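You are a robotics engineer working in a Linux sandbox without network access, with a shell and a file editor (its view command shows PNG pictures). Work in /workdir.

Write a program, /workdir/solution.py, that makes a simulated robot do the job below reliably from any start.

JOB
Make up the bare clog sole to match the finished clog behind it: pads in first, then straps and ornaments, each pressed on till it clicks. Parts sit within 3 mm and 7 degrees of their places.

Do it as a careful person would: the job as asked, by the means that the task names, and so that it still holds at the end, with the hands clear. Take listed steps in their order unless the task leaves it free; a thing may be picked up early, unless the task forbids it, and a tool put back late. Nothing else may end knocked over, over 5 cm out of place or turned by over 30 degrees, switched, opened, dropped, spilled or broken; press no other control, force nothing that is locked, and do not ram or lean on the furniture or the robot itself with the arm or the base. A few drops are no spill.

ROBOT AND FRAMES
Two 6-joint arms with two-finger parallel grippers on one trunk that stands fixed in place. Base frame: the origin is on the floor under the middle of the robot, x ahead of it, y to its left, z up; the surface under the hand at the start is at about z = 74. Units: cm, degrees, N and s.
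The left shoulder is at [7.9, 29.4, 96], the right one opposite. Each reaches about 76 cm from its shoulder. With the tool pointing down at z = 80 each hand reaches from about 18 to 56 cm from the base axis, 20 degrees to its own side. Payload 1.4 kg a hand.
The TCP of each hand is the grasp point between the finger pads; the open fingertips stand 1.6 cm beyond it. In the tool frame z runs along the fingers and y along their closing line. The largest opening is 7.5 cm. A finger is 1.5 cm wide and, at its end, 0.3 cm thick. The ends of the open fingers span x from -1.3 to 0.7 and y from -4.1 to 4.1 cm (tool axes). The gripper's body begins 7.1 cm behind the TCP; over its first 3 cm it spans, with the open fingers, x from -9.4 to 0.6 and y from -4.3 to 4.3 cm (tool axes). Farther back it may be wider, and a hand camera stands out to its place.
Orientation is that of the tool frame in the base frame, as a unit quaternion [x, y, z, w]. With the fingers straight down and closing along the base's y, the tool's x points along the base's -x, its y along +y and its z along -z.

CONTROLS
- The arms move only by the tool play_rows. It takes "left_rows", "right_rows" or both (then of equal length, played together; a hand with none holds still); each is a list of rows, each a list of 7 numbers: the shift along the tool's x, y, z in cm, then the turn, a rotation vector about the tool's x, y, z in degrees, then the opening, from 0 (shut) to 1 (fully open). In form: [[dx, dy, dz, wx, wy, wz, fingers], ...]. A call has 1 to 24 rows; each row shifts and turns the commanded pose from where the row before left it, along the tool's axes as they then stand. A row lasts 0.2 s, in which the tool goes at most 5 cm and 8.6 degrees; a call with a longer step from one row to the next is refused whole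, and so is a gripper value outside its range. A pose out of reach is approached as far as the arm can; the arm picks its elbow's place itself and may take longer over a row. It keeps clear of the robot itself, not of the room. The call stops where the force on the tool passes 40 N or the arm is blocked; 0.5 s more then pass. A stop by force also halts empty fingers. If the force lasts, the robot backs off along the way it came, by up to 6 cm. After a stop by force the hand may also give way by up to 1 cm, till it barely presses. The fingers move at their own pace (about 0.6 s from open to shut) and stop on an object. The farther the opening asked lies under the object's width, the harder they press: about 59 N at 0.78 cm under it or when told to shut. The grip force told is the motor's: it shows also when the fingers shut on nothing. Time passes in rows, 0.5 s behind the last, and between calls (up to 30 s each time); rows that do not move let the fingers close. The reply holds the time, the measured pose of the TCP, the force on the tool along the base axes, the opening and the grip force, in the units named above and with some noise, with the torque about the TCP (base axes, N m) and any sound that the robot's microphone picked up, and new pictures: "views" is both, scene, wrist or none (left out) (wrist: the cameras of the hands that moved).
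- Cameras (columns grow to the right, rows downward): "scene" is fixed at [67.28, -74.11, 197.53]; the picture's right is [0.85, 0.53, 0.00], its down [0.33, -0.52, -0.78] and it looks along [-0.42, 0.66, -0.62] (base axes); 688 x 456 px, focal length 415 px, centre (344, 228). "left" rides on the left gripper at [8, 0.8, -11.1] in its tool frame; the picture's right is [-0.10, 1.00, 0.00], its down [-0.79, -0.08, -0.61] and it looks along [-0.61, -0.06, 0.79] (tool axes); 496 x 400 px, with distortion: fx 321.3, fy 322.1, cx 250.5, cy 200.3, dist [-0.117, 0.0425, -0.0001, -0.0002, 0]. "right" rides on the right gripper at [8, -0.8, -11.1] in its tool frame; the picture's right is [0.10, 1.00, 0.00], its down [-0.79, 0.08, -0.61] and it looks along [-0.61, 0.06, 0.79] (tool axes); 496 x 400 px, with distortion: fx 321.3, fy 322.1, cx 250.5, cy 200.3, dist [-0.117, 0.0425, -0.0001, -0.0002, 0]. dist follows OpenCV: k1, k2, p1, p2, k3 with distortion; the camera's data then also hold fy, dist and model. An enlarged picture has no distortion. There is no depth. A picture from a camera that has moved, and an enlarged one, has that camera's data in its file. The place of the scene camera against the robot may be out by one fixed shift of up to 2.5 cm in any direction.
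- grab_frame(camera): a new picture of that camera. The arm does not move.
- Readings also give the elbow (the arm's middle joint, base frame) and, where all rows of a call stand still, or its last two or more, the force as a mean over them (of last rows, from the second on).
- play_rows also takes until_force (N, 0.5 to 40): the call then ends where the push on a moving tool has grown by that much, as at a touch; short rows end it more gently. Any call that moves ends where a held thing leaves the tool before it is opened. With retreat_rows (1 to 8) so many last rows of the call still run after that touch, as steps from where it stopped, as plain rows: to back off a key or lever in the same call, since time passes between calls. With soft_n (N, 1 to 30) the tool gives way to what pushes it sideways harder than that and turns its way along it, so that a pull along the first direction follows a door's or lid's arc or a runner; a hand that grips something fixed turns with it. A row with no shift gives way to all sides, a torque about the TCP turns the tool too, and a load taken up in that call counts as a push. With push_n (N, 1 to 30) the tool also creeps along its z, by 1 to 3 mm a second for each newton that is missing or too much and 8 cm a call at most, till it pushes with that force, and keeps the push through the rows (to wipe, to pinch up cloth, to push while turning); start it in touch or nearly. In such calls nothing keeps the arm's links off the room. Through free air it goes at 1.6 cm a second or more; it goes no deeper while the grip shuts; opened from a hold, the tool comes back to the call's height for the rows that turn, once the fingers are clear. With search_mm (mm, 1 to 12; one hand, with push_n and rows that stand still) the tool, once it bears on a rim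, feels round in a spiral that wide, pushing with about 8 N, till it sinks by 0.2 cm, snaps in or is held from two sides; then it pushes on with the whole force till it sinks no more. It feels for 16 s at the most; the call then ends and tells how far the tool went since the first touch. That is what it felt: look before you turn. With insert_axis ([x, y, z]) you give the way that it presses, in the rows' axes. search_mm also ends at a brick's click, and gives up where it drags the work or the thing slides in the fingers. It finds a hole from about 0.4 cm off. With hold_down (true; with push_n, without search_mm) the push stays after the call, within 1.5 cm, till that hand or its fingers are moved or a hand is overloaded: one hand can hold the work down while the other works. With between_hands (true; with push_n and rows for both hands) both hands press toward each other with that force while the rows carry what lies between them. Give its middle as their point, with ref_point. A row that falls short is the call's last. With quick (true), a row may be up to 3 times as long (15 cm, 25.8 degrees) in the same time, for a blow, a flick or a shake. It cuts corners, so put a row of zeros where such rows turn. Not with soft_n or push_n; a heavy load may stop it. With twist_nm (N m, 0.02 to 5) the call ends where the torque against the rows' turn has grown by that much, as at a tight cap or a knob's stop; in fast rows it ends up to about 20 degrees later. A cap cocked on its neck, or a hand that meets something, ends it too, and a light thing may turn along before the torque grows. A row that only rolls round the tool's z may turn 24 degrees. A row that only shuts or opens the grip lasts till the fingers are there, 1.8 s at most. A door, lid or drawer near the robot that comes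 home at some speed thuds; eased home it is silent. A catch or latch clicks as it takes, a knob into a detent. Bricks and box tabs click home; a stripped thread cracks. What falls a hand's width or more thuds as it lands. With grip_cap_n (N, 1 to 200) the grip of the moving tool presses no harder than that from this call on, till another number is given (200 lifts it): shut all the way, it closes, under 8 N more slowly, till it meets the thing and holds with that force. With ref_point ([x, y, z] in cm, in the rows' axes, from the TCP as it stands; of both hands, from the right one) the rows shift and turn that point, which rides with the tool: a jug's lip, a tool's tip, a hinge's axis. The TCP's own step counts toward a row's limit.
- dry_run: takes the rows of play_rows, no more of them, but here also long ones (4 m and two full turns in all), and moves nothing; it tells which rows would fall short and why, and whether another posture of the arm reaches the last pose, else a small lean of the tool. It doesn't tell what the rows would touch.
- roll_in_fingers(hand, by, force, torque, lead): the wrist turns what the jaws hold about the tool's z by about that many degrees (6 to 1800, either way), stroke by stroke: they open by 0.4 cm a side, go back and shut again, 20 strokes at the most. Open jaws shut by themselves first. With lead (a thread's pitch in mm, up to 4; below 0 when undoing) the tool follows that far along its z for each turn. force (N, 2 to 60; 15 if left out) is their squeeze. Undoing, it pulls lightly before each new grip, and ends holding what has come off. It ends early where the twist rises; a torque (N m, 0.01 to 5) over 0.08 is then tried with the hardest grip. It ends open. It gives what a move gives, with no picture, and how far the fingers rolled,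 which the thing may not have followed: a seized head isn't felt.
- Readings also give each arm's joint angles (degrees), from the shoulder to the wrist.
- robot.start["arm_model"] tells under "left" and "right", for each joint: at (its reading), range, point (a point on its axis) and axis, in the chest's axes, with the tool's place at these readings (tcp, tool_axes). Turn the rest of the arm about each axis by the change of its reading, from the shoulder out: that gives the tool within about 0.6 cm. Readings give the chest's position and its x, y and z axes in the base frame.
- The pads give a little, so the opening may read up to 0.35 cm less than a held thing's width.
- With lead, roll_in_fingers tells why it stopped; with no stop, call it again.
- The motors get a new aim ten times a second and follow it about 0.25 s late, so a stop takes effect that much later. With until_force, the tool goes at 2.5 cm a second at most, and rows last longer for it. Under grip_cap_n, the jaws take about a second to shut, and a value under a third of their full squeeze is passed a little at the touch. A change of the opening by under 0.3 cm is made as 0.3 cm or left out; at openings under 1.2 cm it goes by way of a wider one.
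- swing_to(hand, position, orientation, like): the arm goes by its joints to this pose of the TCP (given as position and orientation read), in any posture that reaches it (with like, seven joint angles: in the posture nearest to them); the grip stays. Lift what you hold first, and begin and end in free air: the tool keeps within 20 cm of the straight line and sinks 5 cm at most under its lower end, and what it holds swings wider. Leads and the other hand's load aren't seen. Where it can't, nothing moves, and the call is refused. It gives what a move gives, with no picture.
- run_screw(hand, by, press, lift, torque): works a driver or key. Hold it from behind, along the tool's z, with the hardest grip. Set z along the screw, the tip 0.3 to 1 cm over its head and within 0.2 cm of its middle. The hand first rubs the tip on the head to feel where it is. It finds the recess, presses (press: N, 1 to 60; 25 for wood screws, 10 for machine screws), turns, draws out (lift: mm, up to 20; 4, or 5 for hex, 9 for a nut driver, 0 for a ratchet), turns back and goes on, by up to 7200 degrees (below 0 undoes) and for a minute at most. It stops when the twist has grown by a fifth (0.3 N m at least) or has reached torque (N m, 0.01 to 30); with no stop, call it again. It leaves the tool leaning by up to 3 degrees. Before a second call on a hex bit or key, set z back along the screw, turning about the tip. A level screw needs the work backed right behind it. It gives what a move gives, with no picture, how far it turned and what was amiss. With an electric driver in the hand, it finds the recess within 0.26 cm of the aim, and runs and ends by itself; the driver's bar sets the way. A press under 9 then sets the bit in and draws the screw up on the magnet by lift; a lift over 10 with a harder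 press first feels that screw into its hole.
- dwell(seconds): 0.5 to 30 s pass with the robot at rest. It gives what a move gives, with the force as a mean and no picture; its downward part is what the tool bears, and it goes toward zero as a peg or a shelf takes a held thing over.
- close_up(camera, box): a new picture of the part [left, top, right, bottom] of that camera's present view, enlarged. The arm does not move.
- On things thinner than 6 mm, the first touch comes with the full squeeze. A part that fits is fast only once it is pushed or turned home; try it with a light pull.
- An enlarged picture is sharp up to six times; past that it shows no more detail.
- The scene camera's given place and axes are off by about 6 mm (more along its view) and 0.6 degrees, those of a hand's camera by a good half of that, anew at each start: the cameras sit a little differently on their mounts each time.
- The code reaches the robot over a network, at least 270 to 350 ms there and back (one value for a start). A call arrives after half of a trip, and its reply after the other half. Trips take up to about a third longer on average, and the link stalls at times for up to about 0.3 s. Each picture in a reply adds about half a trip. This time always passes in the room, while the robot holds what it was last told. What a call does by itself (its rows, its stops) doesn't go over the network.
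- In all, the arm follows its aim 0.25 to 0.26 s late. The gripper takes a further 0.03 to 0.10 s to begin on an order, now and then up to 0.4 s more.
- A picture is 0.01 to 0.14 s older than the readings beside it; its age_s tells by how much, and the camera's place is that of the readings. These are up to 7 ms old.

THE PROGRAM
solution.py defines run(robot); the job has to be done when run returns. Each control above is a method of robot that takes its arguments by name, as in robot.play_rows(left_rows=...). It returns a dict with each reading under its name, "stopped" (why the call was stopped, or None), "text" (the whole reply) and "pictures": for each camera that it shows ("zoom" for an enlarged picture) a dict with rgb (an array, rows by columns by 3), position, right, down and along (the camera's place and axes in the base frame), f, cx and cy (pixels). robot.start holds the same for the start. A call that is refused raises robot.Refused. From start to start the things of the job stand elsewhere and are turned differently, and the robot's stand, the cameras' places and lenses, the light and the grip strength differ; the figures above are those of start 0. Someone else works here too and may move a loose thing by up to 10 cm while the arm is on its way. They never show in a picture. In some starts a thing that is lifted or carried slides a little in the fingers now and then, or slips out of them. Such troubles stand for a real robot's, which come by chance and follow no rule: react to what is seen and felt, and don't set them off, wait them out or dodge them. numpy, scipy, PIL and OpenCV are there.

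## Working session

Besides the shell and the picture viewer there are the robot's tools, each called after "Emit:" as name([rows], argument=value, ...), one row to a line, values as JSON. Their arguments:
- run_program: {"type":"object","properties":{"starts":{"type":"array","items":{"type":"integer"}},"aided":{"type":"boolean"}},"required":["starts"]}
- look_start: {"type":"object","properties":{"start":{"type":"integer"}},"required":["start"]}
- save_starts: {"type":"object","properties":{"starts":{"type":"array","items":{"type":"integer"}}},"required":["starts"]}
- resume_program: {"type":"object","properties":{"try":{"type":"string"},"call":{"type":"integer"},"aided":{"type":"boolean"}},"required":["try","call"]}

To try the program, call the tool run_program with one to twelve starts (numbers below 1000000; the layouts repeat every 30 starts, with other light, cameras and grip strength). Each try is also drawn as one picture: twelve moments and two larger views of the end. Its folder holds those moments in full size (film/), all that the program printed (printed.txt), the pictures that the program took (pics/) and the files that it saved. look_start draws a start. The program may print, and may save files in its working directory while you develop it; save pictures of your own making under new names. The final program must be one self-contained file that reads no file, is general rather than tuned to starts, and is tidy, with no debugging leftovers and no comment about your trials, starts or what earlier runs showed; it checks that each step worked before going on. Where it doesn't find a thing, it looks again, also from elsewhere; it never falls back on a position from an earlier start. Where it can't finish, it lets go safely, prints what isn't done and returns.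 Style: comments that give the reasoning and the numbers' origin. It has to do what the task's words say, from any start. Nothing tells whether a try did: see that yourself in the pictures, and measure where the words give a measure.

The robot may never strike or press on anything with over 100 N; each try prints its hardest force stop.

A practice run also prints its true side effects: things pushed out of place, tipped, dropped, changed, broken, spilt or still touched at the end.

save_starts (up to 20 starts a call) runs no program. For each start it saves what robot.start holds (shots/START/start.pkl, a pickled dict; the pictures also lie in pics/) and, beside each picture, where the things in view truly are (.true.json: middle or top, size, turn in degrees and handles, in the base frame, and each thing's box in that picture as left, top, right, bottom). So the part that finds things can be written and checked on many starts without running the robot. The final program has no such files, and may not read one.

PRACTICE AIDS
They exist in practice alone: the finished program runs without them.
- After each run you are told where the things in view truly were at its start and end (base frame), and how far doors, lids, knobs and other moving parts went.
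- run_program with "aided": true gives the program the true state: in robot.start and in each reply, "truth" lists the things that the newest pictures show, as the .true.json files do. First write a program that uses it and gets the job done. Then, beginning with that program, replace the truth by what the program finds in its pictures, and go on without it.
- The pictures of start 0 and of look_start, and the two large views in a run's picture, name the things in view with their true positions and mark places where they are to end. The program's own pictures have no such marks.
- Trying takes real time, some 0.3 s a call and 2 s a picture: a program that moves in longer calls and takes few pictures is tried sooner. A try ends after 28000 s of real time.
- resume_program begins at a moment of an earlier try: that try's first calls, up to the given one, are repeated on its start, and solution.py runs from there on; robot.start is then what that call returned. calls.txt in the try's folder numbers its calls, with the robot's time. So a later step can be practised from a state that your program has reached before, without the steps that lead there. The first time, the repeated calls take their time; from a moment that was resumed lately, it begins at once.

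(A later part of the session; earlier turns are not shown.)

```bash
cd /workdir; ls; wc -l src/*.py; cat build.sh
```

```text
__pycache__
ba.pkl
build.sh
cal.pkl
dev.py
devlib.py
e1.py
ed.py
exp.py
hooks.py
j.pkl
k.pkl
kin.py
lib.py
mont.py
orn.pkl
pics
raw.py
replay.py
runs
shots
sm.sh
solution.py
src
src_021
src_024
src_026
src_028
start0
straps.pkl
t1.py
t10.py
t11.py
t12.py
t13.py
t14.py
t15.py
t16.py
t17.py
t18.py
t19.py
t2.py
t20.py
t21.py
t22.py
t23.py
t24.py
t25.py
t26.py
t27.py
t28.py
t29.py
t3.py
t30.py
t31.py
t32.py
t33.py
t34.py
t35.py
t36.py
t37.py
t38.py
t39.py
t4.py
t40.py
t41.py
t42.py
t43.py
t44.py
t45.py
t46.py
t47.py
t48.py
t49.py
t5.py
t50.py
t51.py
t52.py
t53.py
t54.py
t55.py
t56.py
t57.py
t58.py
t59.py
t6.py
t60.py
t61.py
t7.py
t8.py
t9.py
tab.py
tp.py
tp2.py
tp3.py
tp4.py
tr.py
u.py
v
x1.py
x10.py
x11.py
x2.py
x3.py
x4.py
x5.py
x6.py
   118 src/a_base.py
   257 src/b_vision.py
   203 src/c_models.py
   366 src/d_arm.py
   117 src/e_find.py
   325 src/f_plan.py
   248 src/g_survey.py
   332 src/h_job.py
  1966 total
#!/bin/sh
# ./build.sh -> final program ; ./build.sh dev -> with logging harness
cd /workdir
if [ "$1" = dev ]; then cat src/*.py dev.py hooks.py > solution.py; else cat src/*.py > solution.py; fi
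python3 -m py_compile solution.py
```

```bash
cd /workdir; cat src/a_base.py src/d_arm.py
```

```text
"""Make up a clog: two pads, three straps, three ornaments, each pressed home on the bare sole.

The fits have 0.5 mm of play while the arms are off by a centimetre, so nothing is placed by
dead reckoning. Every part and the sole have a small 3-D model that is fitted to the hand camera's
pictures; part and seat are measured in the same picture and the difference is steered to zero.
Units are cm, degrees and newtons. A pose is a 4 x 4 matrix.
"""
import cv2
import numpy as np
from scipy.optimize import least_squares
from scipy.spatial.transform import Rotation


class Setback(Exception):
    """A step didn't work out; the part is looked for afresh and tried again."""


# ----------------------------------------------------------------------------- geometry


def rot(vector):
    """Rotation matrix of a rotation vector in degrees."""
    return cv2.Rodrigues(np.radians(np.asarray(vector, float)))[0]


def rotvec(matrix):
    return Rotation.from_matrix(matrix[:3, :3]).as_rotvec(degrees=True)


def pose(matrix=None, place=(0, 0, 0)):
    out = np.eye(4)
    if matrix is not None:
        out[:3, :3] = matrix[:3, :3]
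    out[:3, 3] = place
    return out


def shift(x=0.0, y=0.0, z=0.0):
    return pose(None, (x, y, z))


def turn(x=0.0, y=0.0, z=0.0):
    return pose(rot((x, y, z)))


def step(six):
    """Pose from a shift and a rotation vector, the order of a row of play_rows."""
    return pose(rot(six[3:]), six[:3])


def unstep(matrix):
    return np.r_[matrix[:3, 3], rotvec(matrix)]


def inv(matrix):
    return pose(matrix[:3, :3].T, -matrix[:3, :3].T @ matrix[:3, 3])


def difference(goal, now):
    """Shift and turn, in the base axes, that take one pose to another."""
    return np.r_[goal[:3, 3] - now[:3, 3], rotvec(goal[:3, :3] @ now[:3, :3].T)]


def apply(matrix, points):
    return np.asarray(points, float) @ matrix[:3, :3].T + matrix[:3, 3]


def unit(vectors):
    return vectors / (np.linalg.norm(vectors, axis=-1, keepdims=True) + 1e-12)


def heading(matrix, axis=0):
    """Direction of one of a pose's axes, seen from above."""
    return np.degrees(np.arctan2(matrix[1, axis], matrix[0, axis]))


def lean(matrix):
    """Angle between a pose's z and the vertical."""
    return np.degrees(np.arccos(np.clip(matrix[2, 2], -1, 1)))


def level(matrix):
    """The pose with the axis that is nearest to the vertical made vertical."""
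    up = matrix[:3, np.abs(matrix[2, :3]).argmax()]
    return pose(rot(np.degrees(np.cross(up, (0, 0, np.sign(up[2]))))) @ matrix[:3, :3], matrix[:3, 3])


def slid_to_height(place, eye, z):
    """A thing seen from `eye`, moved along the line of sight to a height: the picture can hardly tell the two apart."""
    ray = place[:3, 3] - eye
    return shift(*ray * (z - place[2, 3]) / ray[2]) @ place


def wrap(angle, period=360.0):
    return (angle + period / 2) % period - period / 2


def nearest_rotation(matrix):
    u, _, v = np.linalg.svd(matrix)
    return u @ v


def along_line(points, gap):
    """Points about `gap` apart on a polyline, with its direction at each."""
    points = np.asarray(points, float)
    pieces = np.diff(points, axis=0)
    ends = np.r_[0, np.cumsum(np.linalg.norm(pieces, axis=1))]
    count = max(1, round(ends[-1] / gap))
    at = (np.arange(count) + 0.5) * ends[-1] / count
    i = np.searchsorted(ends, at) - 1
    return points[i] + pieces[i] * ((at - ends[i]) / np.diff(ends)[i])[:, None], unit(pieces[i])


def ellipse(a, b, count=48):
    angle = np.linspace(0, 2 * np.pi, count, endpoint=False)
    return np.c_[a * np.cos(angle), b * np.sin(angle)]


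# ----------------------------------------------------------------------------- the arms

FULL_OPENING = 7.5
TIP = 1.6                          # the fingertips stand this far beyond the TCP
JOINTS = [0, 1, 3, 4, 5, 6]        # the third of the seven listed joints never moves
# Measured by pressing on the bench and by slow sweeps to and fro: a joint's stiffness (N m per
# degree), its backlash behind the reading, and how far its command must lead before it moves.
STIFFNESS = np.radians([80, 80, 80, 10, 10, 10])
BACKLASH = np.array([0.14, 0.03, 0.01, 0.04, 0.09, 0.06])
DEAD_BAND = np.array([0.27, 0.68, 0.42, 0.38, 0.5, 0.4]) + BACKLASH
NIMBLE = np.array([0.3, 0.3, 0.35, 1, 1, 1])      # how freely each joint is used for small steps
CAMERA_AT = (8.7, 0, -12)          # the middle of the camera's case, in the tool's frame
TOUCH = 3.0                        # in free air, friction alone reads as up to 2 N of downward force
UP = np.array([0, 0, 1.0])
DOWN = turn(y=180)                 # the tool pointing down, its camera towards the robot


class Fingers:
    """The two fingers, in the tool's frame."""

    # Height, front, back and thickness of a finger's sections, from its outline in the hand camera.
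    SECTIONS = ((TIP, 0.6, -0.8, 0.24), (-1.23, 0.62, -2.66, 0.74), (-6.0, 0.63, -5.77, 2.7))

    def __init__(self, gap):
        inner = gap / 2 + 0.025
        self.solids = [Solid([[(front, side * inner, z), (front, side * (inner + thick), z),
                               (back, side * (inner + min(thick, 0.3)), z), (back, side * inner, z)]
                              for z, front, back, thick in self.SECTIONS]) for side in (-1, 1)]
        box = np.array([(1, 1), (-1, 1), (-1, -1), (1, -1)]) * (5.2, max(inner + 3.3, 4.8)) + (-4.3, 0)
        self.body = Solid.prism(box, [(-9, 1), (-5.5, 1)])
        # Balls (x, y, z, radius) that cover the fingers, the gripper's body and the camera on its stalk.
        balls = []
        for z in (1.3, 0.6, -0.3, -1.3, -2.8, -4.4, -6.0):
            back, thick = np.interp(-z, [-TIP, 1.23, 6], [-0.8, -3.0, -8.0]), np.interp(-z, [-TIP, 1.23, 6], [.5, .8, 2.7])
            balls += [(x, side * (inner + thick / 2), z, thick / 2)
                      for side in (-1, 1) for x in np.linspace(back + thick / 2, 0.6 - thick / 2, 3)]
        balls += [(x, y, -8.6, 1.6) for x in (-7.8, -4.4, -1) for y in (-2.9, 0, 2.9)]
        balls += [(-4.4, 0, z, 4.0) for z in (-12, -16, -20)]
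        self.balls = np.array(balls + [(*CAMERA_AT, 1.7), (5.5, 0, -13.5, 1.5), (2, 0, -14, 1.5)])

    @classmethod
    def lowest(cls, tool):
        """Where the shut fingers' ends touch a level surface: at their middle, or at a corner if the tool leans."""
        corners = apply(tool, [(x, 0, TIP) for x in cls.SECTIONS[0][1:3]])
        share = np.clip(0.5 + (corners[1, 2] - corners[0, 2]) / 0.2, 0, 1)
        return share * corners[0] + (1 - share) * corners[1]

    def look_for(self, cues, seen_at):
        others = cues.hidden
        cues.hidden = cv2.dilate(self.body.paint(cues.view, seen_at, cues.view.blank()), np.ones((41, 41)))
        for solid in self.solids:
            cues.outline(solid, seen_at, "finger")
        cues.hidden = others

    def paint(self, view, seen_at, mask):
        for solid in self.solids + [self.body]:
            solid.paint(view, seen_at, mask)
        return mask


def told_camera(picture):
    return pose(nearest_rotation(np.transpose([picture[axis] for axis in ("right", "down", "along")])), picture["position"])


class Shot:
    """A hand camera's picture together with the state of the arm that took it."""

    def __init__(self, arm, picture):
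        self.arm, self.view = arm, View(picture)
        self.joints, self.fingers = arm.q, Fingers(max(arm.gap, 0.0))
        self.part, self.held = arm.part, arm.held

    @property
    def camera(self):
        return self.arm.tool(self.joints) @ self.arm.mount

    def hidden(self, others=(), margin=3):
        """Mask of what the hand covers, and of what other things (thing, pose in the base frame) cover."""
        mask, to_camera = self.fingers.paint(self.view, inv(self.arm.mount), self.view.blank()), inv(self.camera)
        if self.part:
            self.part.paint(self.view, inv(self.arm.mount) @ self.held, mask)
        for thing, place in others:
            if apply(to_camera, place[:3, 3])[2] > 6:
                thing.paint(self.view, to_camera @ place, mask)
        return cv2.dilate(mask, np.ones((2 * margin + 1,) * 2))

    def sight(self, frame=np.eye(4), others=()):
        return self.view, self.hidden(others), frame


class Arm:
    """One arm. It is steered by its joint angles, since its errors (offsets, friction, give) lie there.

    `q` are the angles as read and `aim` as commanded. Poses are true ones: they include the offsets
    of the joints and of the arm's foot, and the camera's mount, that calibration finds.
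    """

    def __init__(self, robot, side):
        self.robot, self.side = robot, side
        start = robot.start
        model = start["arm_model"][side]
        chest = pose(np.transpose(start["chest axes"]), start["chest position"])
        self.zero, self.range = np.array(model["at"])[JOINTS], np.array(model["range"])[JOINTS]
        self.points = apply(chest, np.array(model["point"])[JOINTS])
        self.axes = unit(np.array(model["axis"])[JOINTS] @ chest[:3, :3].T)
        self.flange = chest @ pose(nearest_rotation(np.transpose(model["tool_axes"])), model["tcp"])
        self.offsets, self.foot, self.bias = np.zeros(6), np.zeros(3), np.zeros(6)
        self.q = self.aim = self.zero
        self.opening = FULL_OPENING
        self.part, self.held = None, None       # what it holds, and that part's pose in the tool's frame
        self.grip_gap = 0.0                     # the fingers' gap when they had shut on it
        self.clicked = self.stopped = False
        self.read(start)
        self.aim = self.first = self.q
        self.given_mount = self.mount = inv(self.chain(self.q)[0]) @ told_camera(start["pictures"][side])

    def links(self, angles):
        """The tool's pose, and a point on each joint's axis with its direction."""
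        matrix, place, points, axes = np.eye(3), np.zeros(3), [], []
        for point, axis, angle in zip(self.points, self.axes, angles - self.zero):
            points.append(matrix @ point + place)
            axes.append(matrix @ axis)
            matrix = matrix @ rot(axis * angle)
            place = points[-1] - matrix @ point
        return pose(matrix, place) @ self.flange, points, axes

    def chain(self, angles):
        """The tool's pose, and its shift and turn (base axes) for a degree of each joint."""
        tool, points, axes = self.links(angles)
        return tool, np.c_[np.radians(np.cross(axes, tool[:3, 3] - points)), axes].T

    def true_chain(self, q):
        tool, rates = self.chain(q + self.offsets)
        tool[:3, 3] += self.foot
        return tool, rates

    def correct(self, values):
        """Take on six joint offsets, a step of the camera's mount, and how far off the TCP was read at the start."""
        self.offsets, self.mount = values[:6], self.given_mount @ step(values[6:12])
        self.foot = values[12:] + (self.chain(self.first)[0] - self.chain(self.first + self.offsets)[0])[:3, 3]

    def allows(self, q, margin):
        """Whether the arm can take these angles with `margin` degrees to spare."""
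        tool, points, _ = self.links(q)
        upper, camera = unit(points[2] - points[1]), apply(tool, CAMERA_AT) - points[1]
        # Near its full stretch the elbow can't steer the tool any more. Folded up, it brings the
        # camera to the upper arm, and the robot halts when their middles are 5 cm apart.
        return ((q > self.range[:, 0] + margin).all() and (q < self.range[:, 1] - margin).all()
                and q[2] > 16 + 2.5 * margin
                and np.linalg.norm(camera - upper * np.clip(camera @ upper, -6, 26)) > 6 + margin / 3)

    def tool(self, q=None):
        return self.true_chain(self.q if q is None else q)[0]

    def bearing(self, point):
        return np.degrees(np.arctan2(point[1] - self.points[0, 1], point[0] - self.points[0, 0]))

    def solve(self, goal, near=None, margin=4.0):
        """Readings at which the tool has this pose; None if that is within `margin` degrees of a joint's end."""
        if near is None:
            bearing = self.bearing(goal[:3, 3])
            near = (bearing * self.axes[0, 2], 35, 80, 55, 90, wrap(heading(goal, 1) - 90 - bearing))
        q, weights = np.array(near), np.array([1, 1, 1, 0.3, 0.3, 0.3])
        for _ in range(14):
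            tool, rates = self.true_chain(q)
            miss, rates = difference(goal, tool) * weights, rates * weights[:, None]
            if np.linalg.norm(miss) < 0.002:
                return q if self.allows(q, margin) else None
            change = np.linalg.solve(rates.T @ rates + 1e-5 * np.eye(6), rates.T @ miss)
            q = q + change * min(1, 25 / np.abs(change).max())
        return None

    def read(self, reply):
        """Take in a reply. Joint angles and the tool's pose are both rounded, so they are merged."""
        side = self.side
        q = np.array(reply[side + "_joint angles"])[JOINTS]
        told = pose(Rotation.from_quat(reply[side + "_orientation"]).as_matrix(), reply[side + "_position"])
        tool, rates = self.chain(q)
        weights = 0.05 / np.array([0.012, 0.012, 0.012, 0.06, 0.06, 0.06])
        rates, miss = rates * weights[:, None], difference(told, tool) * weights
        q = q + np.linalg.solve(rates.T @ rates + np.eye(6), rates.T @ miss)
        self.q = np.clip(self.q, q - BACKLASH, q + BACKLASH)
        self.gap = reply[side + "_grip_width"]
        self.load = reply[side + "_wrist_force"][2]        # how hard the tool bears down
        self.listen(reply)

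    def listen(self, reply):
        self.clicked |= any(sound in str(reply.get("heard")) for sound in ("snap", "click"))
        return reply

    def play(self, aims, opening=None, **options):
        """Command these joint angles, a row each; gives the last reply."""
        self.opening = self.opening if opening is None else float(np.clip(opening, 0, FULL_OPENING))
        aims = list(aims)
        while aims:
            rows, last = [], self.aim
            while aims and len(rows) < 24:
                share = 1.0
                while True:      # a row may go 5 cm and 8.6 degrees
                    aim = last + share * (aims[0] - last)
                    row = unstep(inv(self.chain(last)[0]) @ self.chain(aim)[0])
                    if np.linalg.norm(row[:3]) < 4.8 and np.linalg.norm(row[3:]) < 8.4:
                        break
                    share *= 0.7
                if share == 1.0:
                    aims.pop(0)
                rows.append([*map(float, row), self.opening / FULL_OPENING])
                last = aim
            reply = self.robot.play_rows(**{self.side + "_rows": rows}, **options)
            self.aim = last
            self.read(reply)
            self.stopped = reply["stopped"] or "out of reach" in reply["text"]
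            if self.stopped:     # the robot has then put its command where the tool is
                self.aim, self.bias, aims = self.q, np.zeros(6), []
            if self.part and self.gap < 0.5 * self.grip_gap:
                self.part.lose(self.tool()[:3, 3])
                self.part = None
                raise Setback("it slipped out of the fingers")
        return reply

    def lead(self):
        """Where each command lies in its joint's dead band, from -1 to 1."""
        return np.clip((self.aim - self.q - self.bias) / DEAD_BAND, -1, 1)

    def follow(self, path, opening=None, learn=True):
        """Go through these angles, each command leading by the joint's dead band."""
        start, lead, aims = self.q, self.lead(), []
        for before, q in zip([start] + path, path):
            lead = np.clip(lead + (q - before) / 0.06, -1, 1)
            aims.append(q + self.bias + lead * DEAD_BAND)
        self.play(aims, opening)
        if learn and not self.stopped:
            # A joint that has moved shows where the middle of its dead band lies in this posture.
            moved = (np.abs(self.q - start) > 0.2) & (np.abs(lead) == 1)
            self.bias = self.bias + 0.3 * moved * np.clip(path[-1] - self.q, -1.5, 1.5)

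    def line(self, goal, pace):
        """Readings along the straight way to a pose, `pace` cm apart; None if a part of it is out of reach."""
        here, q, path = self.tool(), self.q, []
        way = unstep(inv(here) @ goal)
        count = int(np.ceil(max(np.linalg.norm(way[:3]) / pace, np.linalg.norm(way[3:]) / (3 * pace), 1)))
        for i in range(count):
            q = self.solve(here @ step(way * (i + 1) / count), q, margin=1.0)
            if q is None:
                return None
            path.append(q)
        return path

    def glide(self, goal, pace=1.0, learn=True):
        path = self.line(goal, pace)
        if path is None:
            raise Setback("a straight move is out of reach")
        self.follow(path, learn=learn)

    def nudge(self, goal, force=0.0):
        """A small step of the command towards a pose, and so much more force downwards.

        While it moves, the arm wavers by about a millimetre, which a stretched elbow turns into several.
        So the steps are short, and the nimble wrist does more of them than the sticky shoulder, at the
        price of a degree or so of lean. A joint that has to move also takes up a third of its dead band.
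        """
        tool, rates = self.true_chain(self.q)
        miss, weights = difference(goal, tool), 1 / np.array([0.03, 0.03, 0.03, 0.3, 0.3, 0.15])
        for part, most in ((miss[:2], 0.15), (miss[2:3], 0.15), (miss[3:], 1.0)):
            part *= min(0.7, most / (np.linalg.norm(part) + 1e-9))
        weighted = rates * weights[:, None]
        change = np.linalg.solve(weighted.T @ weighted + np.diag(1 / NIMBLE ** 2), weighted.T @ (weights * miss))
        needed = np.abs(change) * np.linalg.norm(rates[:3], axis=0) > 0.03
        change += needed * (np.sign(change) - self.lead()) * DEAD_BAND / 3
        self.play([self.aim + change + self.push_lead(tool[:3, 3], force * -UP)])

    def relax(self):
        """Bring the commands well inside the dead bands, so that nothing jumps when the fingers shut or open."""
        self.play([self.q + self.bias + 0.6 * self.lead() * DEAD_BAND] * 2)

    def settle_at(self, goal):
        """Come to rest within 2 mm of a pose and 1 mm of its height (1.7 mm if it is hard); tells whether it did."""
        relaxed = False
        for tolerance in np.linspace(0.08, 0.17, 50):
            miss = difference(goal, self.tool())
            there = abs(miss[2]) < tolerance and np.linalg.norm(miss[:2]) < 0.2
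            if there and relaxed or self.load > 3 * TOUCH:
                return there
            relaxed = there
            self.relax() if there else self.nudge(goal)
        return False

    def touch_down(self, farthest):
        """Go straight down till the tool bears on something; tells whether it did within so many cm."""
        start, fell = self.tool(), np.inf
        for _ in range(40):
            sunk = start[2, 3] - self.tool()[2, 3]
            if self.load > TOUCH and fell < 0.07 or self.clicked or sunk > farthest:
                break
            self.nudge(shift(z=-sunk - 0.3) @ start)
            fell = start[2, 3] - self.tool()[2, 3] - sunk
        return self.load > TOUCH

    def press(self, point, hardest):
        """Bear down on a point, 3 N harder at a time, till it clicks; then ease off.

        The robot gives up once its command leads by 14 cm or 22 degrees, which a leaning tool at full
        stretch reaches at 20 N. So the last of the force is given a little along the fingers, which
        loads the wrist less; at a quarter of the downward force it doesn't slide the sole.
        """
        base, along = self.aim, self.tool()[:3, 2] * (1, 1, 0)
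        leads = [self.push_lead(point, 0.7 * max(force - 10, 0) * along - force * UP) for force in range(3, hardest + 1, 3)]
        eased = base - leads[0] * 0.7
        for lead in leads:
            if self.clicked:
                break
            self.play([base + lead] * 2)
            if self.stopped:
                return
        self.play([self.aim + (eased - self.aim) * share for share in (0.4, 0.7, 1, 1)])

    def push_lead(self, point, force):
        """How far the commands must lead for the tool to bear on a point with just this force."""
        tool, rates = self.true_chain(self.q)
        moment = np.cross(point - tool[:3, 3], force) / 100
        return (np.degrees(rates[:3]).T @ force / 100 + rates[3:].T @ moment) / STIFFNESS

    def set_fingers(self, opening):
        self.play([self.aim] * 5, opening)      # they take 0.6 s, and may start 0.4 s late

    def shoot(self):
        """A picture at rest. Without the two still rows it may show the end of the move before."""
        return Shot(self, self.play([self.aim] * 2, views="wrist")["pictures"][self.side])

    def zoom(self, shot, point, width):
        """An enlarged picture, `width` cm across, around a point that `shot` shows."""
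        seen = apply(inv(shot.camera), point)
        size = shot.view.size * np.clip(width * shot.view.focal[0] / seen[2] / shot.view.size[0], 0.2, 1)
        corner = np.clip(shot.view.project(seen) - size / 2, 0, shot.view.size - size)
        box = [int(k) for k in (*corner, *(corner + size))]
        return Shot(self, self.listen(self.robot.close_up(camera=self.side, box=box))["pictures"]["zoom"])


def calibrate(arms, sightings, finger_fits):
    """Fit each arm's offsets and its camera's mount; returns the sole's pose and the worst miss.

    Every sighting (shot, fit) shows the same level sole of known height. The spreads are those of the
    robot's description: a wrist some degrees off, a camera some millimetres and half a degree, and
    the fingertips some millimetres.
    """
    spread = np.repeat([0.8, 2.5, 0.35, 0.4, 0.45], 3)
    noise = np.array([0.05, 0.05, 0.05, 0.17, 0.17, 0.12])
    first = sightings[-1][0].camera @ sightings[-1][1].pose

    def misses(x):
        for arm, values in zip(arms, x[3:].reshape(len(arms), -1) * spread):
            arm.correct(values)
        sole = shift(x[0], x[1], BENCH_Z + SOLE_HEIGHT) @ turn(z=x[2])
        out = [unstep(inv(sole) @ shot.camera @ fit.pose) / noise for shot, fit in sightings]
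        # The fingers' outline ties the camera to the fingertips much better than it tells a turn.
        out += [unstep(shift(z=-TIP) @ arm.mount @ fit.pose @ shift(z=TIP)) / (0.015, 0.015, 0.015, 0.5, 0.5, 0.3)
                for arm, fit in finger_fits]
        return np.concatenate(out + [x[3:]])

    result = least_squares(misses, np.r_[first[:2, 3], heading(first), np.zeros(len(spread) * len(arms))],
                           loss="soft_l1", f_scale=2.0, max_nfev=25)
    left = misses(result.x)[:6 * len(sightings)].reshape(-1, 6) * noise
    x, y, yaw = result.x[:3]
    return shift(x, y, BENCH_Z + SOLE_HEIGHT) @ turn(z=yaw), np.linalg.norm(left[:, :3], axis=1).max()
```

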